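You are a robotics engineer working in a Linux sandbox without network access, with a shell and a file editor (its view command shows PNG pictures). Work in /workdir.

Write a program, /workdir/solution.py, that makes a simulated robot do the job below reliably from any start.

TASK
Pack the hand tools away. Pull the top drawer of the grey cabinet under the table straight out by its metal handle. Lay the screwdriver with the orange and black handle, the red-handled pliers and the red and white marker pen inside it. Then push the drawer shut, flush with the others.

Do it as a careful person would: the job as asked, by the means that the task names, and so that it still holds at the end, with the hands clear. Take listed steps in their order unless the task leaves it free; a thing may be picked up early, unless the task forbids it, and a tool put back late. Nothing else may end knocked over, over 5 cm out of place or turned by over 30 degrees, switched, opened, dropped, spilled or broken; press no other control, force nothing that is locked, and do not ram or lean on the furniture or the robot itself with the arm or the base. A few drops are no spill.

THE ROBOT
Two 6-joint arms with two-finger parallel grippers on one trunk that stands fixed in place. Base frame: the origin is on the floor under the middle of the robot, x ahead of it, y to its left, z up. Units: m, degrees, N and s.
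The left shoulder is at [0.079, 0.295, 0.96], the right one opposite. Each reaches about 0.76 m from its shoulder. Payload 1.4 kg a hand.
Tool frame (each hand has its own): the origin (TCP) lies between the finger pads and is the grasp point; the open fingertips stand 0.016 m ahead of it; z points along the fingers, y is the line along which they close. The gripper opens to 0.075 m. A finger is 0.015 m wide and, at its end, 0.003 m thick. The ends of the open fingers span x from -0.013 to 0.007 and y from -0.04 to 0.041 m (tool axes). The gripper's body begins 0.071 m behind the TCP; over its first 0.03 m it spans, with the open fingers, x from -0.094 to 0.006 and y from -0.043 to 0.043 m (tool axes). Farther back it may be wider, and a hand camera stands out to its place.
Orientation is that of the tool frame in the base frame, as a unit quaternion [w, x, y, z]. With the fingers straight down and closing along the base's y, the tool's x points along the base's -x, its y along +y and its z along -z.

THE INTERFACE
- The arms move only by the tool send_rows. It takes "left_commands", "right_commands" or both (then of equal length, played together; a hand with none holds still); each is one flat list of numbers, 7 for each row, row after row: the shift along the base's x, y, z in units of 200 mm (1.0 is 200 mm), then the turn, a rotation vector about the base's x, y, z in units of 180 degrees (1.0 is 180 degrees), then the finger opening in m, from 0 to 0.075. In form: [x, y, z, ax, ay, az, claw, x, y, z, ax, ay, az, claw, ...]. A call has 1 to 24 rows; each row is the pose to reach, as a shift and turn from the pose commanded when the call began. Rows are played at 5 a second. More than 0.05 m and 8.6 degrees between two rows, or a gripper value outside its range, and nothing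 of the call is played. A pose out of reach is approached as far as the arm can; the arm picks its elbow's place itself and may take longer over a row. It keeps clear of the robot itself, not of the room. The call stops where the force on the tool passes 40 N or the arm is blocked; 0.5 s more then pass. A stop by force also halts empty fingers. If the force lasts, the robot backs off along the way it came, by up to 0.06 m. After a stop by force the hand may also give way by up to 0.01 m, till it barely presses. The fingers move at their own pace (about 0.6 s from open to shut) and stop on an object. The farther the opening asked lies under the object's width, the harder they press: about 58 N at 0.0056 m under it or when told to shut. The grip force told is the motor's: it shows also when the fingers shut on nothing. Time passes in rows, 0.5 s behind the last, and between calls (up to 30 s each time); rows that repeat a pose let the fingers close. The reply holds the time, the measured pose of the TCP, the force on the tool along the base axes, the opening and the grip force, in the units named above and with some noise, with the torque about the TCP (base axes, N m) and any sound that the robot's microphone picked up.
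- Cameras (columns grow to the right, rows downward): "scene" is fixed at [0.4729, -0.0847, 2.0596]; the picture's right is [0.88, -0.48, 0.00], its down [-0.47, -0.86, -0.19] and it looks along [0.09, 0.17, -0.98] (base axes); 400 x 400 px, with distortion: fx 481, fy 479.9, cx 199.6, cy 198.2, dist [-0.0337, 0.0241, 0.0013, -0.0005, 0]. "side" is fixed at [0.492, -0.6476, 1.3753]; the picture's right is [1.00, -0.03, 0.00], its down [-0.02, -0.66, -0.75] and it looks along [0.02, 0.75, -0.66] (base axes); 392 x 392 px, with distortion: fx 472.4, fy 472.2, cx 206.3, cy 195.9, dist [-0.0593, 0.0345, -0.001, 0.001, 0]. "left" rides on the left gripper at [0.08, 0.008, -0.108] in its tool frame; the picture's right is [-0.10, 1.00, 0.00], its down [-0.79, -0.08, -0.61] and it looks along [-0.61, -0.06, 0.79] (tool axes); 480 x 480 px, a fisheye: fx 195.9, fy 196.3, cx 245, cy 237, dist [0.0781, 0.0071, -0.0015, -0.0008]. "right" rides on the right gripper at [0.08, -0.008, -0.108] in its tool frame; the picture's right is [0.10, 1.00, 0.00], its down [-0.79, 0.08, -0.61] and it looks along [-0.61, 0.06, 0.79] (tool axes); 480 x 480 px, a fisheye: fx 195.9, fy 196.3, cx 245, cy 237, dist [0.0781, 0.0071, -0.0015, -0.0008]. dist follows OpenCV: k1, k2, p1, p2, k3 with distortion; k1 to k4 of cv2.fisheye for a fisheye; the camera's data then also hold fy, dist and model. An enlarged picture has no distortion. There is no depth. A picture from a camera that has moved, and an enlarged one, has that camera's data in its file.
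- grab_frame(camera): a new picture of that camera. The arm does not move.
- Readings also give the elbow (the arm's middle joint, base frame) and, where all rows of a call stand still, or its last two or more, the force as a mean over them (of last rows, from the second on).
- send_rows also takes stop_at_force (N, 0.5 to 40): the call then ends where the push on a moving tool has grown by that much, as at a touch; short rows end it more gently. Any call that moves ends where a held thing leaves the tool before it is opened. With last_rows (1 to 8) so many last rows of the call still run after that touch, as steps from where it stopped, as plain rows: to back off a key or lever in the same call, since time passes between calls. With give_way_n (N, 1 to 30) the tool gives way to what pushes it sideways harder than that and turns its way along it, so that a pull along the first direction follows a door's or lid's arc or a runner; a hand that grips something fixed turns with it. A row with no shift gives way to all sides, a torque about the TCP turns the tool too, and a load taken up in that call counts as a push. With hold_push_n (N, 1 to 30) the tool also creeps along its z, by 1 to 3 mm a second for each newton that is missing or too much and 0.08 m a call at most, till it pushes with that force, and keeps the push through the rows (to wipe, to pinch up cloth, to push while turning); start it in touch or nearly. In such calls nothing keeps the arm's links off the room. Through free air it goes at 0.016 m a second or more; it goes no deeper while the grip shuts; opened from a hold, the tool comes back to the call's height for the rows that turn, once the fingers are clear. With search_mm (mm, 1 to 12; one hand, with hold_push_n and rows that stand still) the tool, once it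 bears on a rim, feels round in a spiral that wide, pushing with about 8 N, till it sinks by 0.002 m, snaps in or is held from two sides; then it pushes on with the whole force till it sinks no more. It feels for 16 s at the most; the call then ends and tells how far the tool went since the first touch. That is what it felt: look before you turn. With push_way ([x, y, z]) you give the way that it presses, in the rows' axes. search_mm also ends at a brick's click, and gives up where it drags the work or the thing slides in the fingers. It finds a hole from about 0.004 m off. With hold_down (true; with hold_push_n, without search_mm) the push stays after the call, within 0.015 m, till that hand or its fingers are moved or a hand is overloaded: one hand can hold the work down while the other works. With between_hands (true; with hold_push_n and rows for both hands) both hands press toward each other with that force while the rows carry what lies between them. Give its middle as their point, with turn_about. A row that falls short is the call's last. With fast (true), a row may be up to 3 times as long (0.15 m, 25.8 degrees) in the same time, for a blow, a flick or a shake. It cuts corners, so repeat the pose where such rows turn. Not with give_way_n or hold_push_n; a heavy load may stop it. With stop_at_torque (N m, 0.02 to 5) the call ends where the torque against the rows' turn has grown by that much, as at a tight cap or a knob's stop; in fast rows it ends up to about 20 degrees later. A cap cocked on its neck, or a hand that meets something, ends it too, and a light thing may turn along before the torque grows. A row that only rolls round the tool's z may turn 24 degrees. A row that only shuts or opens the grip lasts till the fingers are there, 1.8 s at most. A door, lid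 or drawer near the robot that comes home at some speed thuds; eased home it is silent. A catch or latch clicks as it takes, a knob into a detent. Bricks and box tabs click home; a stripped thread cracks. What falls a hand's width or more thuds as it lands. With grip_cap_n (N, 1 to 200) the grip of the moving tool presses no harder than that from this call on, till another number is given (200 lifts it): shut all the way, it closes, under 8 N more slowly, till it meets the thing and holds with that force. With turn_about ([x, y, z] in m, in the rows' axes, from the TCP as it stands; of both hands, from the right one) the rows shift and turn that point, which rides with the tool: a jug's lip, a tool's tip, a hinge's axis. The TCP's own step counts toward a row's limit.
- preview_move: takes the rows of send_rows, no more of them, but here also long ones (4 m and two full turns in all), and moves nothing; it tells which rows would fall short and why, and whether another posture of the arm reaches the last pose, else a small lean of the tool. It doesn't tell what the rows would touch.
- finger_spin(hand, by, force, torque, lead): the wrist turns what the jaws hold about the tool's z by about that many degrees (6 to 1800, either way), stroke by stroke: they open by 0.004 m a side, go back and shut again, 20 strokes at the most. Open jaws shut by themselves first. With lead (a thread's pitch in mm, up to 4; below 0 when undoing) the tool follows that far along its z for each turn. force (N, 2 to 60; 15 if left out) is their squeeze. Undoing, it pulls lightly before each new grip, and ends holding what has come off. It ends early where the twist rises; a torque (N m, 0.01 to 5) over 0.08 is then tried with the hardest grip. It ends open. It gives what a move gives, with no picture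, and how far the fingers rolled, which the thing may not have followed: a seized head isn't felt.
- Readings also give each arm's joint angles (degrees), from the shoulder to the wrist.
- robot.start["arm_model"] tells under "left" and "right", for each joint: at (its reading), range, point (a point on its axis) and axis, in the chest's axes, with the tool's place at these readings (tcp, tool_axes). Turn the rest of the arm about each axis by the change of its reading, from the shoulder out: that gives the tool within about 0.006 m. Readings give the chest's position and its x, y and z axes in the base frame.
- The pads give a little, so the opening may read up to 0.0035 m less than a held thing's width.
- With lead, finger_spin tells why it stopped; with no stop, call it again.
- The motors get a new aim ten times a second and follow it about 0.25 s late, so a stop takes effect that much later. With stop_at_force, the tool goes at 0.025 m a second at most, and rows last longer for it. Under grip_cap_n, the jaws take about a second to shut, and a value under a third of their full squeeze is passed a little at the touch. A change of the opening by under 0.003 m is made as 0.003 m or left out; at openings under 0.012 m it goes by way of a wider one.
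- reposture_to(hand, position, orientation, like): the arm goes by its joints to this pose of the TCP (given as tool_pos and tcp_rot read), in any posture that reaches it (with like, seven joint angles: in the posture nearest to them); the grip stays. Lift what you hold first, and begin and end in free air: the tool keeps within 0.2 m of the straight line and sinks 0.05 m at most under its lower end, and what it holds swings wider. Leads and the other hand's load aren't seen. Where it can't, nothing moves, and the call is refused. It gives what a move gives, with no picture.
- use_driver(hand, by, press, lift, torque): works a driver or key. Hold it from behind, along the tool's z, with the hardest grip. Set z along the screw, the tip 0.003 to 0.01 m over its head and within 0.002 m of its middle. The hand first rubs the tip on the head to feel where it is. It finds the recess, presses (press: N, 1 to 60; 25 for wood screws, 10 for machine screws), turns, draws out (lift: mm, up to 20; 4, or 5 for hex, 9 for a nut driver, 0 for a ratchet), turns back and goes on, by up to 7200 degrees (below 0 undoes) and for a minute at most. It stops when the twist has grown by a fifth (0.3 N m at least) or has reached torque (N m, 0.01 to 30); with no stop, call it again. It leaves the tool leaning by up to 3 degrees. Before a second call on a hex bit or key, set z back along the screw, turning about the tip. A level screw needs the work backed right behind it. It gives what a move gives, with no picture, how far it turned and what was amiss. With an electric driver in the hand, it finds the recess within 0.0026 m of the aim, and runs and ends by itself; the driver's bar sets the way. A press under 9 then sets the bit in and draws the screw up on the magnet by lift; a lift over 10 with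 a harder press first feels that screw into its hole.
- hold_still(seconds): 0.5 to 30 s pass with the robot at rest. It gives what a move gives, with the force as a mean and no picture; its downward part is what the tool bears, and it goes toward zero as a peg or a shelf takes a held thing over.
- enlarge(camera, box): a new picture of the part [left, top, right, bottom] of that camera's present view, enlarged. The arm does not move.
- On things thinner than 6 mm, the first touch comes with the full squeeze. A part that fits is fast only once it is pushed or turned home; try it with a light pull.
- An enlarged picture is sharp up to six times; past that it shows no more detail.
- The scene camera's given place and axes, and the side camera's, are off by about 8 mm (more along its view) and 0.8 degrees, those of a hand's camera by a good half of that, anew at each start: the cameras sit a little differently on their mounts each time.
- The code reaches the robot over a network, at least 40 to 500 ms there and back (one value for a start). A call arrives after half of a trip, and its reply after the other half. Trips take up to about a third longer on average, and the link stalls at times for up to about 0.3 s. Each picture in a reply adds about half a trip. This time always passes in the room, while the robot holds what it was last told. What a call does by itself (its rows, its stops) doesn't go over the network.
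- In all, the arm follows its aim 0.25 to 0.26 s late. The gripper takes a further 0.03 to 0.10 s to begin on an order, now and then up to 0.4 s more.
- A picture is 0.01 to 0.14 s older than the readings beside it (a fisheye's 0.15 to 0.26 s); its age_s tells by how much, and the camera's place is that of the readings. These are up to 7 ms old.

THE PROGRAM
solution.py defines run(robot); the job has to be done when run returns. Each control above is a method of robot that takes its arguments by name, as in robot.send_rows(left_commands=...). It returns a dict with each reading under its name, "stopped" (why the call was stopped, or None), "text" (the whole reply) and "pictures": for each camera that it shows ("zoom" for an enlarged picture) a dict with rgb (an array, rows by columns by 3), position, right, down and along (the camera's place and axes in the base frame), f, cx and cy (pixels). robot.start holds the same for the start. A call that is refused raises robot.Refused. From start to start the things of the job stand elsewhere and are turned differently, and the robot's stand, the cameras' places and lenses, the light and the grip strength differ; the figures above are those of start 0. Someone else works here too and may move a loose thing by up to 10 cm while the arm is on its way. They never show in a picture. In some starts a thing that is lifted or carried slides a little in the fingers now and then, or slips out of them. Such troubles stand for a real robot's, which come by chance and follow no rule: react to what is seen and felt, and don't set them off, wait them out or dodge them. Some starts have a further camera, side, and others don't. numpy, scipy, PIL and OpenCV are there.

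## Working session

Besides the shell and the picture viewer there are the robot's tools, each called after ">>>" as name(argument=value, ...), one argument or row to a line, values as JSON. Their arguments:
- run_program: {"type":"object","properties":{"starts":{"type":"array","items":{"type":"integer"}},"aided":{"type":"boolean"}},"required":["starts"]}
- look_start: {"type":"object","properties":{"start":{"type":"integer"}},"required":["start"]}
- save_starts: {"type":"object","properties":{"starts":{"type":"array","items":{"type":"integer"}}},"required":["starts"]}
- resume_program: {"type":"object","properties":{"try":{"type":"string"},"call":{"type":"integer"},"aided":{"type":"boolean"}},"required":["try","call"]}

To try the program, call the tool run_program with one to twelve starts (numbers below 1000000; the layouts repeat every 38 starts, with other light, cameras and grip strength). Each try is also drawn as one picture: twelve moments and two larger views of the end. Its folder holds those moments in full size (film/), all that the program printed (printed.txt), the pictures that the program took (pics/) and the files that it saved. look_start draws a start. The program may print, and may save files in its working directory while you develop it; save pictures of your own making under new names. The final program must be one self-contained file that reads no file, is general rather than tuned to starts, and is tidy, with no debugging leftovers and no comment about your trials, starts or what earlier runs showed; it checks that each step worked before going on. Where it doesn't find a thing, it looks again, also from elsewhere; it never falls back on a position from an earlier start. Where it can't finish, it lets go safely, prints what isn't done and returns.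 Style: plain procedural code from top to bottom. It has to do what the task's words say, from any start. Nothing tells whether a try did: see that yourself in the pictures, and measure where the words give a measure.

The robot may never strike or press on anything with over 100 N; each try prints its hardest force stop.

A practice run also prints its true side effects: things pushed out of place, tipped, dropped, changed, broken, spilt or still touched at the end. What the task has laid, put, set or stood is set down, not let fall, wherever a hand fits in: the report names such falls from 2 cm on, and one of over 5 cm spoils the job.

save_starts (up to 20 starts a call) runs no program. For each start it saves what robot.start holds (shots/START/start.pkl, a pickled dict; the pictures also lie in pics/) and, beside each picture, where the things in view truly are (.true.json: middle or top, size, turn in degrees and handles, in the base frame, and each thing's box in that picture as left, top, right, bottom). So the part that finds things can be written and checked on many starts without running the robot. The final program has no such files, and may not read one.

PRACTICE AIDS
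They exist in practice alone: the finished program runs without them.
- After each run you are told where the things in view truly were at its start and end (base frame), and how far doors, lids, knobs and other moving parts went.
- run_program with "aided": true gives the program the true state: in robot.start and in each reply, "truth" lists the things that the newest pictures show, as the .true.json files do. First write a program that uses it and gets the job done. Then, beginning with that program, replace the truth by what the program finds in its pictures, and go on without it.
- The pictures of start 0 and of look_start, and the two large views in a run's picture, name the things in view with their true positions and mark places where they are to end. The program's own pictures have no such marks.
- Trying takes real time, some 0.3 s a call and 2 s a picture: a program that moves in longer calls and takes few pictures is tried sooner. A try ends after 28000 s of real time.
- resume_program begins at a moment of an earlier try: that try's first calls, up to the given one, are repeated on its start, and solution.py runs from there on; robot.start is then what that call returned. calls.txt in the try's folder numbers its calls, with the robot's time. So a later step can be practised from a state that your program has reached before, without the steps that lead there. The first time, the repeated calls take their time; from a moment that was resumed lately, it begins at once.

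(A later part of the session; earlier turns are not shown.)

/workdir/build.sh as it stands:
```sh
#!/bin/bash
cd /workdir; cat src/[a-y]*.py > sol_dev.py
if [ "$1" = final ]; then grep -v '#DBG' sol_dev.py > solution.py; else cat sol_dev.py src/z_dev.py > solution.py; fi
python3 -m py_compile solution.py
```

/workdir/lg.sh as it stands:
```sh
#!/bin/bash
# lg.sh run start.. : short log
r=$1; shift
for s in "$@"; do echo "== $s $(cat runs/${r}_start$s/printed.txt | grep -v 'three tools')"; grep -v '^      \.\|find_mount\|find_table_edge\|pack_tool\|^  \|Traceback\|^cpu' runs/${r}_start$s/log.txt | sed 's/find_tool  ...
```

```bash
cd /workdir && cat src/f_job.py
```

```text
# ---------------------------------------------------------------- looking

def look(job, camera):
    """A new picture. That of a hand's camera is corrected for its mount and tells which pixels the hand hides."""
    if camera not in SIDE:
        return job.robot.grab_frame(camera=camera)["pictures"][camera]
    job.reading = job.robot.hold_still(seconds=0.5)
    pic = dict(job.robot.grab_frame(camera=camera)["pictures"][camera])
    pose, gap = read_pose(job, camera), gap_of(job, camera)
    job.mount[camera] = max(job.mount[camera], find_mount(pic, pose, gap), key=lambda mount: mount[1])
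    pic["position"] = pic["position"] + pose[:3, :3] @ job.mount[camera][0]
    shown = np.ones(pic["rgb"].shape[:2], np.uint8)
    for side in (-1, 1):
        finger = (np.vstack([FINGER_OUTLINE, FINGER_ROOT]) + [0, gap / 2, 0]) * [1, side, 1]
        pixels = np.int32(project(pic, moved(pose, finger)))
        cv2.fillConvexPoly(shown, cv2.convexHull(pixels), 0)
        shown[pixels[-1, 1] - 20:] = 0
    pic["shown"] = cv2.erode(shown, np.ones((9, 9), np.uint8))
    return pic


def views_of_table(job):
    """Pictures of the table: first from the fixed cameras, then from the left hand swung over it."""
    for hand in SIDE:
        park(job, hand)
    for camera in ("scene", "side"):
        if camera in job.robot.start["pictures"]:
            yield look(job, camera)
    job.opening["left"] = 0.075
    for swing, shoulder in ((35, 5), (-20, 5), (-35, 35), (5, 35), (45, 35)):
        travel(job, "left", pose_at("left", (swing, shoulder, 90 - shoulder, 84, 0, 0)))
        yield look(job, "left")


def note_clutter(job, pic, tool):
    """Notes what else lies on the table, as points of another colour than the wood. Wide things count as taller."""
    view = level_view(pic, tool.place[:2, 3], 0.6, TABLE_Z + 0.008, 0.004)
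    points = np.dstack([view.xy, np.full(view.seen.shape, TABLE_Z + 0.012)])
    on_table = (view.seen > 0) & (in_cabinet(job, points)[..., 0] < -0.03)
    hue = view.colour[..., :2]
    odd = on_table & (np.linalg.norm(hue - np.median(hue[on_table], axis=0), axis=-1) > 0.16)
    balls = splayed(tool.name, tool_balls(tool.name), tool.splay)
    for middle, radius in zip(moved(tool.place, balls[:, :3]), balls[:, 3]):
        odd &= np.linalg.norm(points - middle, axis=-1) > radius + 0.018
    low, tall = [points[ndimage.binary_opening(odd, np.ones((size, size)))] for size in (2, 7)]
    job.table_things = np.vstack([low, tall + 0.02 * UP])


def mind_clutter(job):
    """Sets what the hands keep clear of: the things on the table and the tools already packed."""
    outlines = {name: np.insert(tool_pattern(name, WOOD, 0.004, 0)[0], 2, z, axis=1) for name, z in HALF_HEIGHT.items()}
    laid = [moved(job.cabinet @ place, outlines[name]) for name, place in job.packed.items()]
    job.clutter = cKDTree(np.vstack([job.table_things, *laid]))


def seek_on_table(job, name):
    for pic in views_of_table(job):
        tool = find_tool(pic, name, job.cabinet @ pose_of(-0.25, -0.2, TABLE_Z), 0.55)
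        if tool.score > SURE_MATCH[name] and in_cabinet(job, tool.place[:3, 3])[0] < TABLE_LIP + 0.015:
            note_clutter(job, pic, tool)
            return tool
    return None


def seek_in_drawer(job, name):
    """Looks for a tool in the open drawer with the right hand's camera, if need be from two places."""
    park(job, "left")
    job.opening["right"] = 0.075
    for out, z, yaw in ((0.08, 0.78, 180), (0.14, 0.7, 215)):
        travel(job, "right", job.cabinet @ pose_of(out, 0, z, yaw, 0, 10) @ FINGERS_DOWN)
        tool = find_tool(look(job, "right"), name, job.cabinet @ pose_of(0.06, 0, DRAWER_FLOOR_Z), 0.18)
        if tool.score > SURE_MATCH[name]:
            return tool
    return None


# ---------------------------------------------------------------- the drawer

def handle_pose(job, pulled):
    """The right hand's pose on the bar: slanted under the table while the drawer is in, upright when out."""
    lean, pitch = np.interp(pulled, (0, 0.1, 0.3), (52, 32, 10)), np.interp(pulled, (0, 0.3), (0, -18))
    outs, *others = np.transpose(sorted(job.track))
    across, z = [np.interp(pulled, outs, values) for values in others]
    return job.cabinet @ pose_of(pulled, across, z, 90, lean, pitch) @ FINGERS_DOWN


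def hand_out(job):
    """How far out from the shut handle the right hand is."""
    return in_cabinet(job, tcp_of(job, "right"))[0]


def sight_cabinet(job, leeway):
    """Corrects the cabinet's frame by what the right hand's camera sees. False if that is no cabinet."""
    cabinet, share = find_cabinet(look(job, "right"), tcp_of(job, "right"), job.cabinet, leeway)
    if share > 0.5:
        job.cabinet, job.track = shifted(cabinet, -cabinet[2, 3] * UP), [(0, 0, HANDLE_Z + cabinet[2, 3])]
    return share > 0.5


def sight_drawer(job, plan):
    """Corrects the cabinet's frame and the goal by where the laying hand's camera sees the drawer."""
    shift = find_drawer(look(job, plan.hand), tcp_of(job, plan.hand), job.cabinet, job.pulled)
    job.cabinet, plan.goal = shifted(np.array([job.cabinet, plan.goal]), shift * job.cabinet[:3, 1])
    job.track = [(out, across - shift, z) for out, across, z in job.track]


def locate_cabinet(job):
    """Finds the table's edge from above, and then the cabinet under it with the right hand's camera."""
    for pic in views_of_table(job):
        length, heading, distance = find_table_edge(pic)
        for along in (0.0, 0.2, -0.15) if length > 0.15 else ():
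            edge = pose_of(distance / np.cos(np.radians(heading)), 0, 0, heading + 180)
            job.cabinet = edge @ pose_of(-TABLE_LIP, along, 0)
            travel(job, "right", job.cabinet @ pose_of(0.17, 0.0, 0.63, 90, 30, -15) @ FINGERS_DOWN)
            if sight_cabinet(job, 0.08):
                return
    raise RuntimeError("the cabinet was not found")


def slide_along(job, poses):
    return play(job, "right", joints_for("right", np.array([job.aim["right"], *poses]))[0], SLOW)


def on_bar(job):
    return 0.007 < gap_of(job, "right") < 0.018


def pull_out(job):
    """Draws the bar outward in stages, noting its track: the aim gives way to where the runners lead the hand."""
    for goal in np.linspace(job.pulled, DRAWER_TRAVEL + 0.005, 5)[1:]:
        aim, tcp = in_cabinet(job, [job.aim["right"][:3, 3], tcp_of(job, "right")])
        job.track.append(tuple(tcp + np.clip(aim - tcp, -0.005, 0.005)))
        slide_along(job, handle_pose(job, np.linspace(aim[0], goal, 10)))
        job.pulled = hand_out(job)
        if not on_bar(job):
            break


def open_drawer(job):
    """Grips the top drawer's bar and pulls it straight out, taking hold anew if the bar is missed or lost."""
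    for attempt in range(7):
        job.opening["right"], expected = 0.045, handle_pose(job, job.pulled)
        travel(job, "right", expected @ pose_of(0, 0, -0.055 - 0.005 * attempt))
        if job.pulled < 0.01 and not sight_cabinet(job, 0.015):
            continue
        if np.linalg.norm(handle_pose(job, job.pulled) - expected) > 0.015:    # look again from the new place
            continue
        if settle(job, "right", handle_pose(job, job.pulled)):
            set_fingers(job, "right", 0.0, grip_cap_n=15)
        if on_bar(job):
            pull_out(job)
        opened = on_bar(job) and job.pulled > 0.25
        set_fingers(job, "right", 0.04, grip_cap_n=200)
        reach(job, "right", job.aim["right"] @ pose_of(0, 0, -0.045))
        if opened:
            return
    raise RuntimeError("the drawer could not be pulled out")


def push_home(job):
    """Pushes on in small steps. True once the catch clicks, or the hand stalls where the other fronts are."""
    stalls, clicked = 0, job.reading.get("heard") == "click"
    for _ in range(20):
        before = hand_out(job)
        nudge(job, "right", -0.005 * job.cabinet[:3, 0], step=0.003)
        stalls = stalls + 1 if before - hand_out(job) < 0.002 else 0
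        clicked |= job.reading.get("heard") == "click"
        if stalls >= (2 if clicked else 4):
            break
    return clicked or hand_out(job) < -0.023


def shut_drawer(job):
    """Pushes the drawer's front in with shut fingers, over its bar."""
    park(job, "left")
    job.opening["right"] = 0.0
    outs = np.linspace(DRAWER_TRAVEL - 0.015, -0.01, 40)
    aside = job.cabinet[:3, 1]
    poses = shifted(handle_pose(job, outs), (*0.07 * aside[:2], np.interp(outs, (0.1, 0.25), (0.02, 0.03))))
    poses = poses @ pose_of(0, 0, 0, lean=np.interp(outs, (0, 0.15), (-10, 0)))    # keeps the wrist off the table
    travel(job, "right", shifted(poses[0], 0.08 * aside + 0.04 * UP))
    settle(job, "right", poses[0])
    slide_along(job, poses)
    shut = push_home(job)
    job.pulled = 0.0 if shut else hand_out(job) + 0.03
    nudge(job, "right", 0.08 * job.cabinet[:3, 0] + 0.03 * UP)
    return shut


# ---------------------------------------------------------------- the tools

def way_down(pose):
    """The steepest way down that keeps a thing between the fingers."""
    way = pose[:3, 1] * pose[2, 1] - UP
    return way / np.linalg.norm(way)


def approach(job, tool, relay):
    """Brings a hand over a tool, correcting the tool's place by its camera. Gives the plan once that holds."""
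    plan = None
    for height in (HIGH_LOOK, LOW_LOOK) * 3:
        mind_clutter(job)
        plan = plan_transfer(job, tool, relay, plan)
        if plan is None:
            raise RuntimeError(f"no hand can reach the {tool.name}")
        park(job, "left" if plan.hand == "right" else "right")
        job.opening[plan.hand] = 0.075
        travel(job, plan.hand, shifted(tool.place @ plan.hold, -height * way_down(tool.place @ plan.hold)))
        seen = find_tool(look(job, plan.hand), tool.name, tool.place, 0.15, tracking=True)
        if seen.score < FAIR_MATCH:
            break
        shift = (seen.place - tool.place)[:3, 3]
        along, across, _ = shift @ tool.place[:3, :3]
        steady = abs(along) < 0.04 and abs(across) < 0.015 and abs(turn_between(tool.place, seen.place)[2]) < 8
        if height == LOW_LOOK and steady:
            tool.place = seen.place @ pose_of(-along, 0, 0)    # a low, slanting view tells little about distance
            return plan
        if np.linalg.norm(shift) < 0.035:    # the cameras disagree this much about the tool's neighbours, too
            job.table_things += shift
        tool.place, tool.splay = seen.place, seen.splay
    job.setbacks[tool.name].append(plan.traits)
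    return None


def still_there(job, hand, tool, height):
    """Whether a tool still lies where it did, as seen by a hand that has met the table at a height over its goal."""
    pic = look(job, hand)
    pic["position"] -= height * UP
    seen = find_tool(pic, tool.name, tool.place, 0.12, tracking=True)
    sight = tool.place[:3, 3] - pic["position"]
    stray = np.cross((seen.place - tool.place)[:3, 3], sight / np.linalg.norm(sight))
    return seen.score < FAIR_MATCH or np.linalg.norm(stray) < 0.024


def pick_up(job, tool, plan):
    """Closes the fingers on a tool, their tips kept on the table. If they miss it, they open and rise again."""
    hand, pose = plan.hand, tool.place @ plan.hold
    way, rise, spare = way_down(pose), pose[2, 1], (plan.opening - plan.width) / 2
    set_fingers(job, hand, plan.opening)
    height = feel_down(job, hand, pose @ pose_of(0, spare * np.clip(rise, -0.45, 0.45), 0), way)
    if height < 0.025 and still_there(job, hand, tool, height):
        for opening in np.linspace(plan.opening, plan.width + 0.004, 4)[1:]:
            bear_lightly(job, hand)
            job.opening[hand] = opening
            nudge(job, hand, way * spare * abs(rise) / 3)
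        bear_lightly(job, hand)
        for force in GRIP_STAGES:
            set_fingers(job, hand, 0.0, grip_cap_n=force)
        if abs(gap_of(job, hand) - plan.width) < 0.01:
            return True
    release(job, hand, plan.opening)
    reach(job, hand, shifted(pose, -LOW_LOOK * way))
    return False


def way_up(job, pose, load):
    """The hand's poses from a grip up to carrying height; a tool under the robot's plate is first drawn out."""
    ahead = max(0, ROBOT_BOXES[0, 1, 0] + 0.015 - (moved(pose, load[:, :3])[:, 0] - load[:, 3]).min())
    sag = -0.1 * in_cabinet(job, pose[:3, 3])[0]    # an arm that reaches far hangs lower than it reads
    return [shifted(pose, (ahead, 0, height)) for height in (0.01, CARRY_HEIGHT + sag)]


def way_to_goal(job, plan, load):
    """The hand's poses from carrying height down to just over the goal; for the drawer, round the table's edge."""
    if plan.goal[2, 3] > FRONT_TOP_Z:
        return [shifted(plan.goal @ plan.laying, height * UP) for height in (CARRY_HEIGHT, CARRY_HEIGHT, 0.05)]
    pose = np.linalg.inv(job.cabinet) @ plan.goal @ plan.laying
    balls = np.vstack([BODY_BALLS, load])
    out = max(0, TABLE_LIP + 0.03 - (moved(pose, balls[:, :3])[:, 0] - balls[:, 3]).min())
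    high = TABLE_Z + CARRY_HEIGHT - DRAWER_FLOOR_Z
    shifts = [(-0.05 - pose[0, 3], 0, high), (out, 0, high), (out, 0, 0.13), (0, 0, 0.04)]
    return [job.cabinet @ shifted(pose, shift) for shift in shifts]


def set_down(job, hand, pose):
    """Lowers the held tool until it bears, lets go and draws the fingers off. False if it was lost before.

    A hand that is held up too high tries again, the way it was pushed aside and nearer the drawer's middle.
    """
    height = feel_down(job, hand, pose, -UP)
    for _ in range(3):
        if height > 0.028 and holding(job, hand):
            pushed = np.clip(tcp_of(job, hand) - pose[:3, 3], -0.02, 0.02) * [1.5, 1.5, 0]
            across = np.clip(in_cabinet(job, pose[:3, 3])[1], -0.015, 0.015)
            pose = shifted(pose, pushed - across * job.cabinet[:3, 1])
            reach(job, hand, shifted(pose, (height + 0.015) * UP))
            height = feel_down(job, hand, pose, -UP)
    held = holding(job, hand)
    release(job, hand, gap_of(job, hand) + LET_GO)
    nudge(job, hand, -0.05 * way_down(pose))
    return held


def lay_down(job, tool, plan):
    """Carries the held tool to its goal, over table and drawer only. False if it slipped out on the way."""
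    hand, load = plan.hand, load_balls(tool.name)
    load[:, :3] = moved(np.linalg.inv(plan.hold), load[:, :3])
    carry(job, hand, load, *way_up(job, tool.place @ plan.laying, load))
    carry(job, hand, load, *way_to_goal(job, plan, load)[:-1])
    if holding(job, hand) and plan.goal[2, 3] < FRONT_TOP_Z:
        sight_drawer(job, plan)
    way = way_to_goal(job, plan, load)
    carry(job, hand, load, *way[-2:])
    laid = holding(job, hand) and set_down(job, hand, plan.goal @ plan.laying)
    if job.aim[hand][2, 3] < TABLE_Z:
        travel(job, hand, *[pose for pose in way[:0:-1] if pose[2, 3] > job.aim[hand][2, 3]])
    return laid


def pack_tool(job, name):
    """Brings one tool from the table into the drawer, starting afresh whenever it has moved or slipped."""
    relay, left_at = True, None
    for _ in range(8):
        tool = seek_on_table(job, name)
        if tool is None:
            break
        plan, left_at = approach(job, tool, relay), None
        if plan is None:
            continue
        job.setbacks[name].append(plan.traits)    # stands unless this grip works
        if pick_up(job, tool, plan) and lay_down(job, tool, plan):
            job.setbacks[name].clear()
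            if plan.goal[2, 3] > FRONT_TOP_Z:
                relay = False
                continue
            left_at = plan.goal
            if seek_in_drawer(job, name):
                break
    if left_at is None:
        fallen = None if tool else seek_in_drawer(job, name)
        if fallen is None:
            raise RuntimeError(f"the {name} could not be {'picked up' if tool else 'found'}")
        left_at = fallen.place
    job.packed[name] = np.linalg.inv(job.cabinet) @ left_at


def let_go(job):
    """Sets down whatever the hands hold, right under them, and takes them out of the way."""
    for hand in SIDE:
        try:
            if holding(job, hand):
                out, _, z = in_cabinet(job, job.aim[hand][:3, 3])
                surface_z = TABLE_Z if out < TABLE_LIP and z > TABLE_Z - 0.03 else DRAWER_FLOOR_Z
                set_down(job, hand, shifted(job.aim[hand], (surface_z + FINGERTIP - z) * UP))
            park(job, hand)
        except (RuntimeError, job.robot.Refused) as trouble:
            print(f"The {hand} hand could not be taken away: {trouble}.")


def run(robot):
    job = SimpleNamespace(robot=robot, reading=robot.start, cabinet=pose_of(0, 0, 0, 180),
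                          pulled=0.0, packed={}, setbacks={name: [] for name in STROKES},
                          opening=dict.fromkeys(SIDE, 0.075), mount=dict.fromkeys(SIDE, (np.zeros(3), 0.42)))
    job.aim = {hand: read_pose(job, hand) for hand in SIDE}
    try:
        locate_cabinet(job)
        open_drawer(job)
        for name in list(STROKES) * 2:
            try:
                if name not in job.packed:
                    pack_tool(job, name)
            except RuntimeError as trouble:
                print(f"Trouble: {trouble}.")
                let_go(job)
        for _ in range(2):
            if shut_drawer(job):
                break
    except (RuntimeError, robot.Refused) as trouble:
        print(f"Stopped: {trouble}.")
    let_go(job)
    undone = [f"packing the {name}" for name in STROKES if name not in job.packed]
    undone += ["shutting the drawer"] if job.pulled > 0 else []
    print(f"Not done: {', '.join(undone)}." if undone else "The three tools are in the drawer, and it is shut.")
```

```bash
cd /workdir && cat mk.sh; cat t41.py | head -40; cat src/e_move.py
```

```text
#!/bin/bash
cd /workdir; export OMP_NUM_THREADS=1; (python3 -W ignore mock.py 0 2 $1 > /tmp/m0 & python3 -W ignore mock.py 1 2 $1 > /tmp/m1; wait); cat /tmp/m0 /tmp/m1 | grep -c ' in '; sort -n /tmp/m0 /tmp/m1 | grep '[A-Z]' | sed 's/  */ /g;s/[lr][0-9]*([^)]*) //g;s/run\///;s/pack_tool\///' | cut -c1-170
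import glob,re,collections
R=collections.defaultdict(list)
for f in sorted(glob.glob('runs/0[12]*_start*/log.txt')):
    run=int(f[5:8]);st=int(f.split('start')[1].split('/')[0])
    if run<14: continue
    name=plan=None
    for l in open(f):
        m=re.search(r'find_tool (\w+) ',l)
        if m: name=m[1]
        m=re.search(r'plan_transfer \[(\w+) (\S+) (\S+) (\S+) (\S+) (\S+)',l)
        if m: plan=m.groups()
        m=re.match(r'\d+ pick_up (\w+)',l)
        if m and name=='pli' and abs(int(plan[3]))>=20: R[(plan[1],plan[2],abs(int(plan[3])))].append(f"{st%38}:{plan[4]}{'+' if m[1]=='True' else 'X'}");last=R[(plan[1],plan[2],abs(int(plan[3])))]
        elif m: last=None
        m=re.match(r'\d+ lay_down False',l)
        if m and last: last[-1]+='s'
for k in sorted(R): print(k,' '.join(R[k]))


# ---------------------------------------------------------------- moving

def read_pose(job, hand):
    pose = pose_of(*job.reading[f"{hand}_tool_pos"])
    pose[:3, :3] = Rotation.from_quat(np.roll(job.reading[f"{hand}_tcp_rot"], -1)).as_matrix()
    return pose


def tcp_of(job, hand):
    return np.array(job.reading[f"{hand}_tool_pos"])


def gap_of(job, hand):
    return job.reading[f"{hand}_finger_gap"]


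def support(job, hand):
    """The upward force on a hand."""
    return job.reading[f"{hand}_force"][2]


def holding(job, hand):
    return job.opening[hand] == 0 and gap_of(job, hand) > 0.004


def shifted(pose, shift):
    return pose_of(*shift) @ pose


def turn_between(start, end):
    """Rotation vector, in degrees about the base's axes, from one pose to another."""
    return Rotation.from_matrix(end[..., :3, :3] @ np.swapaxes(start[..., :3, :3], -1, -2)).as_rotvec(degrees=True)


def evened(hand, path, step):
    """A path of joint angles, spaced anew so that the hand goes at most a step or 6 degrees at a time."""
    poses = pose_at(hand, path)
    lengths = np.maximum(np.linalg.norm(np.diff(poses[:, :3, 3], axis=0), axis=1) / step,
                         np.linalg.norm(turn_between(poses[:-1], poses[1:]), axis=1) / 6)
    gone = np.r_[0, np.cumsum(lengths + 1e-9)]
    marks = np.linspace(0, gone[-1], int(gone[-1]) + 2)
    return np.stack([np.interp(marks, gone, joint) for joint in path.T], -1)


def play(job, hand, path, step, rest=0, **options):
    """Takes a hand along a path of joint angles and lets it rest for some rows. False if it was stopped."""
    poses = pose_at(hand, np.vstack([evened(hand, path, step)[1:]] + [path[-1]] * rest))
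    for part in np.split(poses, range(24, len(poses), 24)):
        rows = np.c_[(part - job.aim[hand])[:, :3, 3] / 0.2, turn_between(job.aim[hand], part) / 180,
                     np.full(len(part), job.opening[hand])]
        job.reading = job.robot.send_rows(**{f"{hand}_commands": rows.ravel().tolist()}, **options)
        if job.reading["stopped"] or "out of reach" in job.reading["text"]:
            job.aim[hand] = read_pose(job, hand)
            return False
        job.aim[hand] = part[-1]
    return True


def straight_path(hand, start, end):
    """Joint angles along a straight line, the hand turning the way round that its wrist allows."""
    shares, turn, paths = np.linspace(0, 1, 40)[:, None], turn_between(start, end), []
    angle = np.linalg.norm(turn)
    for way_round in [turn, turn * (1 - 360 / angle)] if angle > 60 else [turn]:
        poses = start + shares[..., None] * (end - start)
        poses[:, :3, :3] = Rotation.from_rotvec(shares * way_round, degrees=True).as_matrix() @ start[:3, :3]
        paths.append(joints_for(hand, poses)[0])
    return min(paths, key=lambda path: abs(np.diff(path, axis=0)).max())


def reach(job, hand, pose, step=SLOW, **options):
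    return play(job, hand, straight_path(hand, job.aim[hand], pose), step, **options)


def nudge(job, hand, shift, **options):
    return reach(job, hand, shifted(job.aim[hand], shift), **options)


def set_fingers(job, hand, opening, **options):
    job.opening[hand] = min(opening, 0.075)
    return reach(job, hand, job.aim[hand], rest=5, **options)


def release(job, hand, opening):
    """Opens a hand where it rests. It first stops pressing, since it would skid as its fingers move."""
    reach(job, hand, read_pose(job, hand))
    set_fingers(job, hand, opening)


def settle(job, hand, pose):
    """Goes gently to a pose, and aims past it while friction keeps the hand off it. False if it meets something."""
    free = reach(job, hand, pose, stop_at_force=20)
    for _ in range(3):
        miss = pose[:3, 3] - tcp_of(job, hand)
        if free and np.linalg.norm(miss) > 0.003:
            free = nudge(job, hand, np.clip(miss, -0.005, 0.005))
    return free


def cleared(job, hand, path, load):
    """Bends a path of joint angles away from whatever it passes closely, leaving its ends in place."""
    path = evened(hand, path, 0.012)
    index = np.arange(len(path))[:, None]
    freedom = np.minimum(1, np.minimum(index, index[::-1]) / 5)
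    probes = np.vstack([np.zeros(6), 0.2 * np.eye(6)])
    for _ in range(60):
        costs = crowding(clearance(job, *body_balls(hand, path[:, None] + probes, job.opening[hand], load)), 0.03)
        slope = np.clip((costs[:, 1:] - costs[:, :1]) / 0.2, -1, 1)
        path = np.clip(path - 0.5 * freedom * ndimage.gaussian_filter1d(slope * freedom, 2, axis=0), LOWEST, HIGHEST)
        path = joints_for(hand, pose_at(hand, path))[0]
    room = clearance(job, *body_balls(hand, path, job.opening[hand], load)).min(1)
    if room.min() < min(0, room[0], room[-1]) - 0.01:
        raise RuntimeError(f"the {hand} arm has no clear way")
    return path


def bend_elbow(job, hand):
    """Draws in an arm whose elbow has been pushed past straight, where rows cannot bend it again."""
    joints = np.array(job.reading[f"{hand}_joint angles"])
    if joints[3] < 16:
        position = 0.8 * tcp_of(job, hand) + 0.2 * ARM_BASE * [1, SIDE[hand], 1] + 0.03 * UP
        job.reading = job.robot.reposture_to(hand=hand, position=position.tolist(),
                                             orientation=job.reading[f"{hand}_tcp_rot"],
                                             like=(joints + [0, -25, 0, 50, -25, 0, 0]).tolist())
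        job.aim[hand] = read_pose(job, hand)


def follow(job, hand, path, step, load=()):
    """Goes along a cleared path, and on again if stopped on the way. Ends early if the load is lost."""
    for _ in range(3):
        path = cleared(job, hand, path, load)
        if play(job, hand, path, step) or (load and not holding(job, hand)):
            return
        bend_elbow(job, hand)
        now = joints_for(hand, job.aim[hand])[0]
        ahead = min(abs(path - now).max(1).argmin() + 4, len(path) - 1)
        path = np.vstack([np.linspace(now, path[ahead], 20), path[ahead:]])
    raise RuntimeError(f"the {hand} arm is blocked")


def travel(job, hand, *poses):
    """Swings an empty hand through the poses by its joints."""
    corners = joints_for(hand, np.array([job.aim[hand], *poses]))[0]
    follow(job, hand, np.vstack([np.linspace(start, end, 60) for start, end in zip(corners, corners[1:])]), BRISK)


def carry(job, hand, load, *poses):
    """Takes a hand through the poses along straight lines, as long as it holds its load."""
    if holding(job, hand):
        legs = [straight_path(hand, start, end) for start, end in zip([job.aim[hand], *poses], poses)]
        follow(job, hand, np.vstack(legs), STEADY, [load])


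def park(job, hand):
    """Takes a hand to its own side, out of the other's way and out of the cameras' view."""
    pose = pose_at(hand, PARKED[hand])
    if not np.allclose(job.aim[hand], pose, atol=0.005):
        travel(job, hand, shifted(job.aim[hand], UP * np.clip(0.9 - job.aim[hand][2, 3], 0, 0.1)), pose)


def feel_down(job, hand, goal, way):
    """Lowers a hand along a way through the goal until it bears on something.

    The force readings are much friction, so a touch is told mainly by the hand's no longer sinking.
    Gives the height over the goal at which it came to rest.
    """
    drift = (job.aim[hand][:3, 3] - tcp_of(job, hand)) * [0.7, 0.7, 0]
    reach(job, hand, shifted(goal, drift - 0.025 * way))
    stalls = 0
    for _ in range(16):
        if "forearm" in job.reading["text"]:    # it has met the table's edge
            goal, stalls = shifted(goal, 0.015 * job.cabinet[:3, 0]), 0
            nudge(job, hand, 0.015 * job.cabinet[:3, 0])
        miss = goal[:3, 3] - tcp_of(job, hand)
        steering = np.clip(0.6 * (miss - way * miss[2] / way[2]), -0.004, 0.004)
        before = tcp_of(job, hand)[2]
        nudge(job, hand, -0.005 * UP if stalls else 0.005 * way / -way[2] + steering)
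        stalls = stalls + 1 if before - tcp_of(job, hand)[2] < 0.002 else 0
        if stalls >= (2 if before - goal[2, 3] < 0.012 else 4) or (stalls and support(job, hand) > 9):
            break
    return tcp_of(job, hand)[2] - goal[2, 3]


def bear_lightly(job, hand):
    """Makes a hand that is in touch press firmly enough to stay down, yet leave its fingers free to slide."""
    for _ in range(5):
        if not 4.5 < support(job, hand) < 8.5:
            nudge(job, hand, 0.003 * np.sign(support(job, hand) - 6) * UP)
```

```bash
cd /workdir && cp solution.py final_v1.py && ./build.sh && wc -l solution.py
```

```text
1238 solution.py
```

>>> run_program(
  starts=[152,190,161,199,169,245],
  aided=true,
)

```text
start 152: the program ran to its end; ended at 457 s after 225 calls; force stops 0; side effects: none; picture: runs/038_start152/film.png
truly, at the start (base frame, m): top drawer middle [0.621, 0.168, 0.537], slid to 0.0 (shut 0.0, open 0.315); cross screwdriver middle [0.522, 0.294, 0.775], turned 21.0 degrees; pliers middle [0.706, 0.522, 0.768], turned -85.0 degrees; marker pen middle [0.738, 0.085, 0.769], turned -4.0 degrees; parts brush middle [0.594, 0.438, 0.768], turned -37.0 degrees
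truly, at the end (base frame, m): top drawer middle [0.62, 0.168, 0.537], slid to 0.0002 (shut 0.0, open 0.315); cross screwdriver middle [0.621, 0.251, 0.531], turned 49.0 degrees; pliers middle [0.678, 0.185, 0.524], turned -133.0 degrees; marker pen middle [0.669, 0.249, 0.526], turned 47.0 degrees; parts tray middle [0.456, 0.64, 0.767], turned -45.0 degrees; rear wheelset middle [0.49, 0.625, 0.769], turned -70.0 degrees
truly, parts that move: top drawer slides from 0 (shut) to 315 (open) mm: 0 at the start, 0 to 291.7 on the way, 0.2 at the end; second drawer slides from 0 (shut) to 315 (open) mm: 0 at the start, 0 to 0 on the way, 0 at the end; third drawer slides from 0 (shut) to 315 (open) mm: 0 at the start, 0 to 0 on the way, 0 at the end; fourth drawer slides from 0 (shut) to 315 (open) mm: 0 at the start, 0 to 0 on the way, 0 at the end; fifth drawer slides from 0 (shut) to 315 (open) mm: 0 at the start, 0 to 0 on the way, 0 at the end; armature tester button slides from 0 (shut) to 3 (open) mm: -0 at the start, -0 to -0 on the way, -0 at the end; parts box latch turns from 0 (shut) to 110 (open) degrees: 13 at the start, 13 to 13 on the way, 13 at the end; parts box lid turns from 0 (shut) to 172 (open) degrees: 6.8 at the start, 6.8 to 6.8 on the way, 6.8 at the end
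The three tools are in the drawer, and it is shut.

start 190: the program ran to its end; ended at 440 s after 218 calls; force stops 4, the hardest at 40 N; side effects: pliers was dropped, not set down; pliers was let fall 21 cm into its place; picture: runs/038_start190/film.png
truly, at the start (base frame, m): top drawer middle [0.621, 0.168, 0.537], slid to 0.0 (shut 0.0, open 0.315); cross screwdriver middle [0.522, 0.294, 0.775], turned 21.0 degrees; pliers middle [0.706, 0.522, 0.768], turned -85.0 degrees; marker pen middle [0.738, 0.085, 0.769], turned -4.0 degrees; parts brush middle [0.594, 0.438, 0.768], turned -37.0 degrees
truly, at the end (base frame, m): top drawer middle [0.598, 0.145, 0.537], slid to 0.0321 (shut 0.0, open 0.315); cross screwdriver middle [0.597, 0.236, 0.531], turned 51.0 degrees; pliers middle [0.593, 0.104, 0.562], turned -138.0 degrees; marker pen middle [0.689, 0.191, 0.525], turned 14.0 degrees; parts box latch middle [0.244, 0.81, 0.782], turned to 13.0 degrees (shut 0.0, open 110.0); parts box lid middle [0.27, 0.833, 0.786], turned to 6.8 degrees (shut 0.0, open 172.0); brush holder middle [0.313, 0.801, 0.769], turned -45.0 degrees; parts box middle [0.27, 0.832, 0.77], turned -45.0 degrees; slot car chassis middle [0.284, 0.828, 0.771], turned -45.0 degrees; body clip middle [0.319, 0.815, 0.769], turned -45.0 degrees; parts tray middle [0.456, 0.64, 0.767], turned -45.0 degrees; rear wheelset middle [0.49, 0.625, 0.769], turned -70.0 degrees
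truly, parts that move: top drawer slides from 0 (shut) to 315 (open) mm: 0 at the start, 0 to 290.9 on the way, 32.1 at the end; parts box latch turns from 0 (shut) to 110 (open) degrees: 13 at the start, 13 to 13 on the way, 13 at the end; parts box lid turns from 0 (shut) to 172 (open) degrees: 6.8 at the start, 6.8 to 6.8 on the way, 6.8 at the end; second drawer slides from 0 (shut) to 315 (open) mm: 0 at the start, 0 to 0 on the way, 0 at the end; third drawer slides from 0 (shut) to 315 (open) mm: 0 at the start, 0 to 0 on the way, 0 at the end; fourth drawer slides from 0 (shut) to 315 (open) mm: 0 at the start, 0 to 0 on the way, 0 at the end; armature tester button slides from 0 (shut) to 3 (open) mm: -0 at the start, -0 to -0 on the way, -0 at the end; gauss meter button slides from 0 (shut) to 3 (open) mm: -0 at the start, -0 to -0 on the way, -0 at the end
Not done: shutting the drawer.

start 161: the program ran to its end; ended at 499 s after 243 calls; force stops 1, the hardest at 40 N; side effects: none; picture: runs/038_start161/film.png
truly, at the start (base frame, m): top drawer middle [0.585, 0.062, 0.537], slid to 0.0 (shut 0.0, open 0.315); cross screwdriver middle [0.355, 0.181, 0.775], turned -177.0 degrees; pliers middle [0.735, 0.375, 0.768], turned 123.0 degrees; marker pen middle [0.527, 0.043, 0.769], turned -94.0 degrees
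truly, at the end (base frame, m): top drawer middle [0.585, 0.062, 0.537], slid to -0.0 (shut 0.0, open 0.315); cross screwdriver middle [0.601, 0.129, 0.531], turned 67.0 degrees; pliers middle [0.628, 0.054, 0.524], turned 64.0 degrees; marker pen middle [0.545, 0.1, 0.525], turned -131.0 degrees; parts box latch middle [0.209, 0.704, 0.782], turned to 13.0 degrees (shut 0.0, open 110.0); parts box lid middle [0.235, 0.727, 0.786], turned to 6.8 degrees (shut 0.0, open 172.0); motor armature middle [0.255, 0.687, 0.774], turned -107.0 degrees; motor armature middle [0.261, 0.678, 0.765], turned -150.0 degrees; parts box middle [0.235, 0.726, 0.77], turned -45.0 degrees; slot car chassis middle [0.248, 0.722, 0.771], turned -45.0 degrees; brush holder middle [0.277, 0.695, 0.769], turned -45.0 degrees; slot car chassis middle [0.256, 0.729, 0.771], turned -45.0 degrees; body clip middle [0.284, 0.709, 0.769], turned -45.0 degrees; split tyre middle [0.382, 0.545, 0.767], turned -45.0 degrees; chipped motor magnet middle [0.401, 0.579, 0.768], turned -45.0 degrees; throttle plunger middle [0.036, 0.914, 0.81], slid to -0.0 (shut 0.0, open 0.013)
truly, parts that move: top drawer slides from 0 (shut) to 315 (open) mm: 0 at the start, 0 to 294.7 on the way, -0 at the end; parts box latch turns from 0 (shut) to 110 (open) degrees: 13 at the start, 13 to 13 on the way, 13 at the end; parts box lid turns from 0 (shut) to 172 (open) degrees: 6.8 at the start, 6.8 to 6.8 on the way, 6.8 at the end; second drawer slides from 0 (shut) to 315 (open) mm: 0 at the start, 0 to 0 on the way, 0 at the end; third drawer slides from 0 (shut) to 315 (open) mm: 0 at the start, 0 to 0 on the way, 0 at the end; armature tester button slides from 0 (shut) to 3 (open) mm: -0 at the start, -0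 to -0 on the way, -0 at the end; bench scale tare button slides from 0 (shut) to 2 (open) mm: -0 at the start, -0 to -0 on the way, -0 at the end; fourth drawer slides from 0 (shut) to 315 (open) mm: 0 at the start, 0 to 0 on the way, 0 at the end
The three tools are in the drawer, and it is shut.

start 199: the program ran to its end; ended at 456 s after 243 calls; force stops 1, the hardest at 40 N; side effects: none; picture: runs/038_start199/film.png
truly, at the start (base frame, m): top drawer middle [0.585, 0.062, 0.537], slid to 0.0 (shut 0.0, open 0.315); cross screwdriver middle [0.355, 0.181, 0.775], turned -177.0 degrees; pliers middle [0.735, 0.375, 0.768], turned 123.0 degrees; marker pen middle [0.528, 0.042, 0.769], turned -94.0 degrees; parts brush middle [0.559, 0.332, 0.768], turned -37.0 degrees; sponge middle [0.7, 0.219, 0.776]
truly, at the end (base frame, m): top drawer middle [0.585, 0.062, 0.537], slid to 0.0 (shut 0.0, open 0.315); cross screwdriver middle [0.614, 0.125, 0.531], turned 56.0 degrees; pliers middle [0.631, 0.058, 0.524], turned 65.0 degrees; marker pen middle [0.678, 0.146, 0.53], turned 150.0 degrees; parts box latch middle [0.209, 0.704, 0.782], turned to 13.0 degrees (shut 0.0, open 110.0); parts box lid middle [0.235, 0.727, 0.786], turned to 6.8 degrees (shut 0.0, open 172.0); motor end bell middle [0.202, 0.741, 0.773], turned -42.0 degrees; parts box middle [0.235, 0.726, 0.77], turned -45.0 degrees; slot car chassis middle [0.248, 0.722, 0.771], turned -45.0 degrees; slot car chassis middle [0.256, 0.728, 0.771], turned -45.0 degrees; slot car chassis middle [0.263, 0.735, 0.771], turned -45.0 degrees; body clip middle [0.284, 0.709, 0.769], turned -45.0 degrees; speed controller middle [0.042, 0.919, 0.779], turned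 -45.0 degrees; parts tray middle [0.421, 0.534, 0.767], turned -45.0 degrees; controller lead middle [0.115, 0.936, 0.765]; rear wheelset middle [0.454, 0.519, 0.769], turned -70.0 degrees
truly, parts that move: top drawer slides from 0 (shut) to 315 (open) mm: 0 at the start, 0 to 290.6 on the way, 0 at the end; parts box latch turns from 0 (shut) to 110 (open) degrees: 13 at the start, 13 to 13 on the way, 13 at the end; parts box lid turns from 0 (shut) to 172 (open) degrees: 6.8 at the start, 6.8 to 6.8 on the way, 6.8 at the end; second drawer slides from 0 (shut) to 315 (open) mm: 0 at the start, 0 to 0 on the way, 0 at the end; third drawer slides from 0 (shut) to 315 (open) mm: 0 at the start, 0 to 0 on the way, 0 at the end; fourth drawer slides from 0 (shut) to 315 (open) mm: 0 at the start, 0 to 0 on the way, 0 at the end; armature tester button slides from 0 (shut) to 3 (open) mm: -0 at the start, -0 to -0 on the way, -0 at the end; bench scale tare button slides from 0 (shut) to 2 (open) mm: -0 at the start, -0 to -0 on the way, -0 at the end
The three tools are in the drawer, and it is shut.

start 169: the program ran to its end; ended at 501 s after 273 calls; force stops 0; side effects: none; picture: runs/038_start169/film.png
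truly, at the start (base frame, m): top drawer middle [0.585, 0.062, 0.537], slid to 0.0 (shut 0.0, open 0.315); cross screwdriver middle [0.275, 0.278, 0.775], turned 44.0 degrees; pliers middle [0.713, 0.374, 0.768], turned -67.0 degrees; marker pen middle [0.638, 0.085, 0.769], turned -175.0 degrees; parts brush middle [0.558, 0.333, 0.768], turned -37.0 degrees; sponge middle [0.7, 0.219, 0.776]; scorched armature middle [0.401, 0.517, 0.768], turned -53.0 degrees; cleaning rag middle [0.611, 0.085, 0.623], its own corners [[0.452, 0.077, 0.623], [0.613, -0.07, 0.624], [0.762, 0.092, 0.623], [0.601, 0.239, 0.624]], 100% lying open; rear wheelset middle [0.454, 0.519, 0.769], turned -70.0 degrees; parts tray middle [0.421, 0.534, 0.767], turned -45.0 degrees; split tyre middle [0.382, 0.545, 0.767], turned -45.0 degrees; motor armature middle [0.429, 0.555, 0.768], turned -25.0 degrees
truly, at the end (base frame, m): top drawer middle [0.585, 0.062, 0.537], slid to -0.0 (shut 0.0, open 0.315); cross screwdriver middle [0.614, 0.135, 0.531], turned 63.0 degrees; pliers middle [0.636, 0.07, 0.524], turned -144.0 degrees; marker pen middle [0.546, 0.096, 0.526], turned -117.0 degrees; parts box latch middle [0.209, 0.704, 0.782], turned to 13.0 degrees (shut 0.0, open 110.0); parts box lid middle [0.235, 0.727, 0.786], turned to 6.8 degrees (shut 0.0, open 172.0); motor end bell middle [0.202, 0.741, 0.773], turned -42.0 degrees; parts box middle [0.235, 0.726, 0.77], turned -45.0 degrees; slot car chassis middle [0.248, 0.722, 0.771], turned -45.0 degrees; brush holder middle [0.277, 0.695, 0.769], turned -45.0 degrees; slot car chassis middle [0.256, 0.729, 0.771], turned -45.0 degrees; slot car chassis middle [0.263, 0.735, 0.771], turned -45.0 degrees; body clip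 middle [0.284, 0.709, 0.769], turned -45.0 degrees; parts tray middle [0.421, 0.534, 0.767], turned -45.0 degrees; rear wheelset middle [0.454, 0.519, 0.769], turned -70.0 degrees; gauss meter button middle [0.494, 0.654, 0.787], slid to -0.0 (shut 0.0, open 0.003)
truly, parts that move: top drawer slides from 0 (shut) to 315 (open) mm: 0 at the start, 0 to 297.8 on the way, -0 at the end; parts box latch turns from 0 (shut) to 110 (open) degrees: 13 at the start, 13 to 13 on the way, 13 at the end; parts box lid turns from 0 (shut) to 172 (open) degrees: 6.8 at the start, 6.8 to 6.8 on the way, 6.8 at the end; second drawer slides from 0 (shut) to 315 (open) mm: 0 at the start, 0 to 0 on the way, 0 at the end; third drawer slides from 0 (shut) to 315 (open) mm: 0 at the start, 0 to 0 on the way, 0 at the end; armature tester button slides from 0 (shut) to 3 (open) mm: -0 at the start, -0 to -0 on the way, -0 at the end; bench scale tare button slides from 0 (shut) to 2 (open) mm: -0 at the start, -0 to -0 on the way, -0 at the end; fourth drawer slides from 0 (shut) to 315 (open) mm: 0 at the start, 0 to 0 on the way, 0 at the end
The three tools are in the drawer, and it is shut.

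start 245: the program ran to its end; ended at 596 s after 274 calls; force stops 2, the hardest at 40 N; side effects: none; picture: runs/038_start245/film.png
truly, at the start (base frame, m): top drawer middle [0.585, 0.062, 0.537], slid to 0.0 (shut 0.0, open 0.315); cross screwdriver middle [0.275, 0.278, 0.775], turned 44.0 degrees; pliers middle [0.713, 0.374, 0.768], turned -68.0 degrees; marker pen middle [0.638, 0.085, 0.769], turned -175.0 degrees; parts brush middle [0.559, 0.332, 0.768], turned -37.0 degrees; scorched armature middle [0.401, 0.517, 0.768], turned -53.0 degrees; rear wheelset middle [0.454, 0.519, 0.769], turned -70.0 degrees; parts tray middle [0.421, 0.534, 0.767], turned -45.0 degrees; split tyre middle [0.382, 0.544, 0.767], turned -45.0 degrees; sponge middle [0.7, 0.219, 0.776]; motor armature middle [0.43, 0.555, 0.768], turned -25.0 degrees; chipped motor magnet middle [0.402, 0.578, 0.768], turned -45.0 degrees
truly, at the end (base frame, m): top drawer middle [0.585, 0.062, 0.537], slid to 0.0 (shut 0.0, open 0.315); cross screwdriver middle [0.617, 0.137, 0.531], turned 61.0 degrees; pliers middle [0.65, 0.06, 0.524], turned -136.0 degrees; marker pen middle [0.652, 0.144, 0.524], turned -121.0 degrees; parts box latch middle [0.209, 0.704, 0.782], turned to 13.0 degrees (shut 0.0, open 110.0); parts box lid middle [0.235, 0.727, 0.786], turned to 6.8 degrees (shut 0.0, open 172.0); motor end bell middle [0.202, 0.741, 0.773], turned -42.0 degrees; parts box middle [0.235, 0.726, 0.77], turned -45.0 degrees; slot car chassis middle [0.248, 0.722, 0.771], turned -45.0 degrees; brush holder middle [0.277, 0.695, 0.769], turned -45.0 degrees; slot car chassis middle [0.256, 0.728, 0.771], turned -45.0 degrees; slot car chassis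 middle [0.263, 0.735, 0.771], turned -45.0 degrees; body clip middle [0.284, 0.709, 0.769], turned -45.0 degrees; parts tray middle [0.421, 0.534, 0.767], turned -45.0 degrees; rear wheelset middle [0.454, 0.519, 0.769], turned -70.0 degrees; gauss meter button middle [0.494, 0.654, 0.787], slid to -0.0 (shut 0.0, open 0.003)
truly, parts that move: top drawer slides from 0 (shut) to 315 (open) mm: 0 at the start, 0 to 303.1 on the way, 0 at the end; parts box lid turns from 0 (shut) to 172 (open) degrees: 6.8 at the start, 6.8 to 6.8 on the way, 6.8 at the end; gauss meter button slides from 0 (shut) to 3 (open) mm: -0 at the start, -0 to -0 on the way, -0 at the end; parts box latch turns from 0 (shut) to 110 (open) degrees: 13 at the start, 13 to 13 on the way, 13 at the end; second drawer slides from 0 (shut) to 315 (open) mm: 0 at the start, 0 to 0 on the way, 0 at the end; third drawer slides from 0 (shut) to 315 (open) mm: 0 at the start, 0 to 0 on the way, 0 at the end; armature tester button slides from 0 (shut) to 3 (open) mm: -0 at the start, -0 to -0 on the way, -0 at the end; bench scale tare button slides from 0 (shut) to 2 (open) mm: -0 at the start, -0 to -0 on the way, -0 at the end
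The three tools are in the drawer, and it is shut.
```

```bash
cd /workdir && ./lg.sh 038 190 | cut -c1-200; for s in 152 161 199 169 245; do ./lg.sh 038 $s | grep -E '==|pli|!!|lay|##' | cut -c1-200; done
```

```text
== 190 Not done: shutting the drawer.

8 cab ( .899) <.002,-.012,.004,0>
11 cab ( .823) <.001,-.015,.006,0>
20 open_drawer None .297 true .2908
23 scr .62 s <-.011,.007,-.015,-1> [L 0 0 5 5 .4 <.080,-.040,180>] 
26 scr .79 l <-.006,.000,-.015,-3> [L 0 0 5 5 .4 <.080,-.040,180>] 
29 scr .79 l <-.007,-.000,-.015,-2> fd -.001 
41 scr .74 l <-.008,-.002,-.015,-3>
41 still_there True pick True 
53 find_drawer .000 fd .001 
66 lay True TRUE<.070,-.064,.531,-174>t0
72 scr .67 rD <.001,-.001,-.015,3>
75 pli .70 sp.00 s <-.017,.001,-.008,1> [L 180 5 -40 35 8.1 <.060,.030,-0>] 
78 pli .82 sp.00 l <-.006,.007,-.008,-0> [L 180 5 -40 40 8.5 <.060,.040,-0>] 
81 pli .78 sp.01 l <-.006,.010,-.008,-0> fd .010 
91 pli .41 sp.00 l <.019,.001,-.008,-3>
91 still_there True pick True 
116 lay False TRUE<.166,.023,.562,-1>t31
119 pli .42 sp.03 s <-.017,.011,.198,-8>
120 pli .31 sp.08 s <-.390,.170,.198,165>
123 pli .30 sp.00 l <-.094,-.209,.198,-168>
126 pli .35 sp.00 l <-.049,-.129,.198,8>
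129 pli .35 sp.00 l <-.040,-.077,.198,3>
132 pli .18 sp.00 l <-.172,-.144,.198,-174>
135 pli .23 sp.04 l <-.551,-.025,.198,-50>
140 pli .57 sp.07 rD <-.015,.021,-.046,5>
143 mar .78 s <-.006,.010,-.009,-1> [L 0 2 -10 45 3.7 <.040,.030,150>] 
147 mar .84 l <.006,-.001,-.009,-1> [L 0 1 -10 45 5.8 <.040,.030,150>] 
150 mar .81 l <.009,-.005,-.009,-1> fd .008 
160 mar .62 l <-.024,-.004,-.009,-0>
160 still_there True pick True 
176 find_drawer .018 fd .005 
190 lay True TRUE<.037,.033,.525,149>t0
196 mar .76 rD <.009,.011,-.009,4>
IN <.070,-.064,.531,-174>t0 <.166,.026,.562,-3>t31 <.037,.033,.525,149>t0 <.170,.000,.518,100>t0 .2908
!! 204 run/shut_drawer/push_home/nudge/reach stopped in row 2 (R hand): the force on the tool passed its limit 
205 push_home False (.005 .047 .569)
206 shut_drawer False 
IN <-.189,-.064,.531,-174>t0 <-.093,.026,.562,-3>t30 <-.221,.032,.525,149>t0 <-.088,.001,.518,100>t0 .0322
!! 213 run/shut_drawer/push_home/nudge/reach stopped in row 2 (R hand): the force on the tool passed its limit 
215 push_home False (.004 .060 .563)
216 shut_drawer False 
== 152 
65 lay True TRUE<.075,-.058,.531,-176>t0
74 pli .75 sp.00 s <-.011,.016,-.008,1> [L 180 5 -40 30 7.8 <.060,.030,-0>] 
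77 pli .84 sp.01 l <-.008,.007,-.008,-1> [L 180 5 -40 40 8.5 <.060,.040,-0>] 
80 pli .80 sp.01 l <-.007,.009,-.008,-1> fd .010 
89 pli .39 sp.00 l <.024,-.000,-.008,3>
## moved 101 parts brush [ 4. -18. .] -7.0
101 lay False TRUE<-.353,-.189,.770,27>t3
103 pli .72 sp.00 s <-.013,.014,-.010,1> [L 0 2 10 -10 2.6 <.080,.040,-0>] 
107 pli .84 sp.01 l <-.002,.008,-.010,-1> [L 0 2 10 -10 2.5 <.080,.040,-0>] 
110 pli .85 sp.01 l <.001,.010,-.010,-1> fd .005 
122 pli .78 sp.00 l <.001,.009,-.010,-1>
145 lay True TRUE<.081,.028,.524,2>t1
151 pli .75 sp.02 rD <-.018,.009,-.008,4>
## moved 159 marker pen [-52. 15. .] 1.0
## moved 160 marker pen [-16. 4. .] .0
## moved 204 marker pen [-7. 7. 1.] 1.0
205 lay True TRUE<.042,-.023,.526,-178>t72
!! 220 run/shut_drawer/push_home/nudge/reach {'heard': 'click'}
== 161 
71 lay True TRUE<.078,-.031,.531,-170>t0
80 pli .78 sp.00 s <-.006,.037,-.008,0> [L 180 2 30 35 5.3 <.120,.030,-165>] 
84 pli .80 sp.00 l <.002,.013,-.008,-2> [L 180 2 30 40 5.8 <.120,.030,-165>] 
87 pli .75 sp.00 l <.008,.008,-.008,-1> fd .005 
97 pli .41 sp.03 l <.025,.009,-.008,-3>
133 lay True TRUE<.113,.037,.524,-162>t3
139 pli .76 sp.00 rD <.001,.004,-.008,0>
## moved 164 marker pen [-13. 1. -1.] -1.0 pick True fd .004 
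182 lay True TRUE<-.078,-.124,.769,1>t18
226 lay True TRUE<.139,-.056,.525,4>t93
!! 238 run/shut_drawer/push_home/nudge/reach {'heard': 'click'}
== 199 
## moved 25 cross screwdriver [ 58. -16. .] 1.0
70 lay True TRUE<.068,-.023,.531,-172>t0
79 pli .75 sp.00 s <.009,.007,-.008,-1> [L 180 2 30 40 5.9 <.120,.030,-165>] 
83 pli .81 sp.00 l <.001,.011,-.008,-1> [L 180 2 30 40 5.8 <.120,.030,-165>] 
86 pli .76 sp.00 l <.006,.007,-.008,-1> fd .005 
96 pli .43 sp.13 l <.019,.010,-.008,-10>
## moved 125 pliers [ -2. 3. -11.] -1.0
127 lay True TRUE<.105,.035,.524,-160>t2
133 pli .74 sp.00 rD <-.001,.004,-.008,-1>
## moved 158 marker pen [-13. 1. -1.] -1.0 pick True fd .003 
176 lay True TRUE<-.085,-.119,.769,-0>t18
222 lay True TRUE<.009,.006,.530,-75>t23
!! 238 run/shut_drawer/push_home/nudge/reach {'heard': 'click'}
== 169 
62 lay True TRUE<-.088,-.111,.775,-0>t0
110 lay True TRUE<.069,-.028,.531,-175>t0
119 pli .76 sp.00 s <-.006,.012,-.008,-1> [L 180 5 -40 15 7.2 <.100,.030,-0>] 
122 pli .83 sp.00 l <-.002,.006,-.008,0> [L 180 5 -40 15 7.2 <.100,.030,-0>] 
125 pli .81 sp.00 l <.002,.006,-.008,0> fd .004 
136 pli .58 sp.00 l <.007,.005,-.008,0>
160 lay True TRUE<.098,.030,.524,-9>t1
166 pli .72 sp.00 rD <-.011,-.008,-.008,-1>
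210 lay True TRUE<-.073,-.107,.769,-2>t18
257 lay True TRUE<.145,-.052,.526,18>t36
!! 268 run/shut_drawer/push_home/nudge/reach {'heard': 'click'}
== 245 
60 lay True TRUE<-.086,-.120,.775,-3>t0
108 lay True TRUE<.071,-.028,.531,-167>t0
117 pli .75 sp.00 s <.001,.011,-.008,1> [L 180 5 -40 15 7.3 <.100,.030,-0>] 
120 pli .84 sp.00 l <.000,.005,-.008,1> [L 180 5 -40 15 7.2 <.100,.030,-0>] 
123 pli .80 sp.00 l <.001,.006,-.008,1> fd .004 
134 pli .56 sp.00 l <.009,.005,-.008,0>
155 lay False TRUE<-.454,-.140,.768,61>t1
157 pli .72 sp.00 s <-.001,.012,-.008,-0> [L 180 3 -25 20 5.1 <.100,.050,-0>] 
160 pli .83 sp.00 l <-.002,.005,-.008,0> [L 180 3 -25 20 4.9 <.100,.050,-0>] 
163 pli .81 sp.00 l <-.002,.006,-.008,-0> fd .003 
174 pli .73 sp.00 l <.001,.006,-.008,1>
199 lay True TRUE<.101,.047,.524,-1>t1
205 pli .75 sp.00 rD <-.007,-.007,-.008,-1>
## moved 253 cross screwdriver [-7. 5. .] 7.0
254 lay True TRUE<.040,-.011,.524,14>t18
!! 269 run/shut_drawer/push_home/nudge/reach {'heard': 'click'}
```

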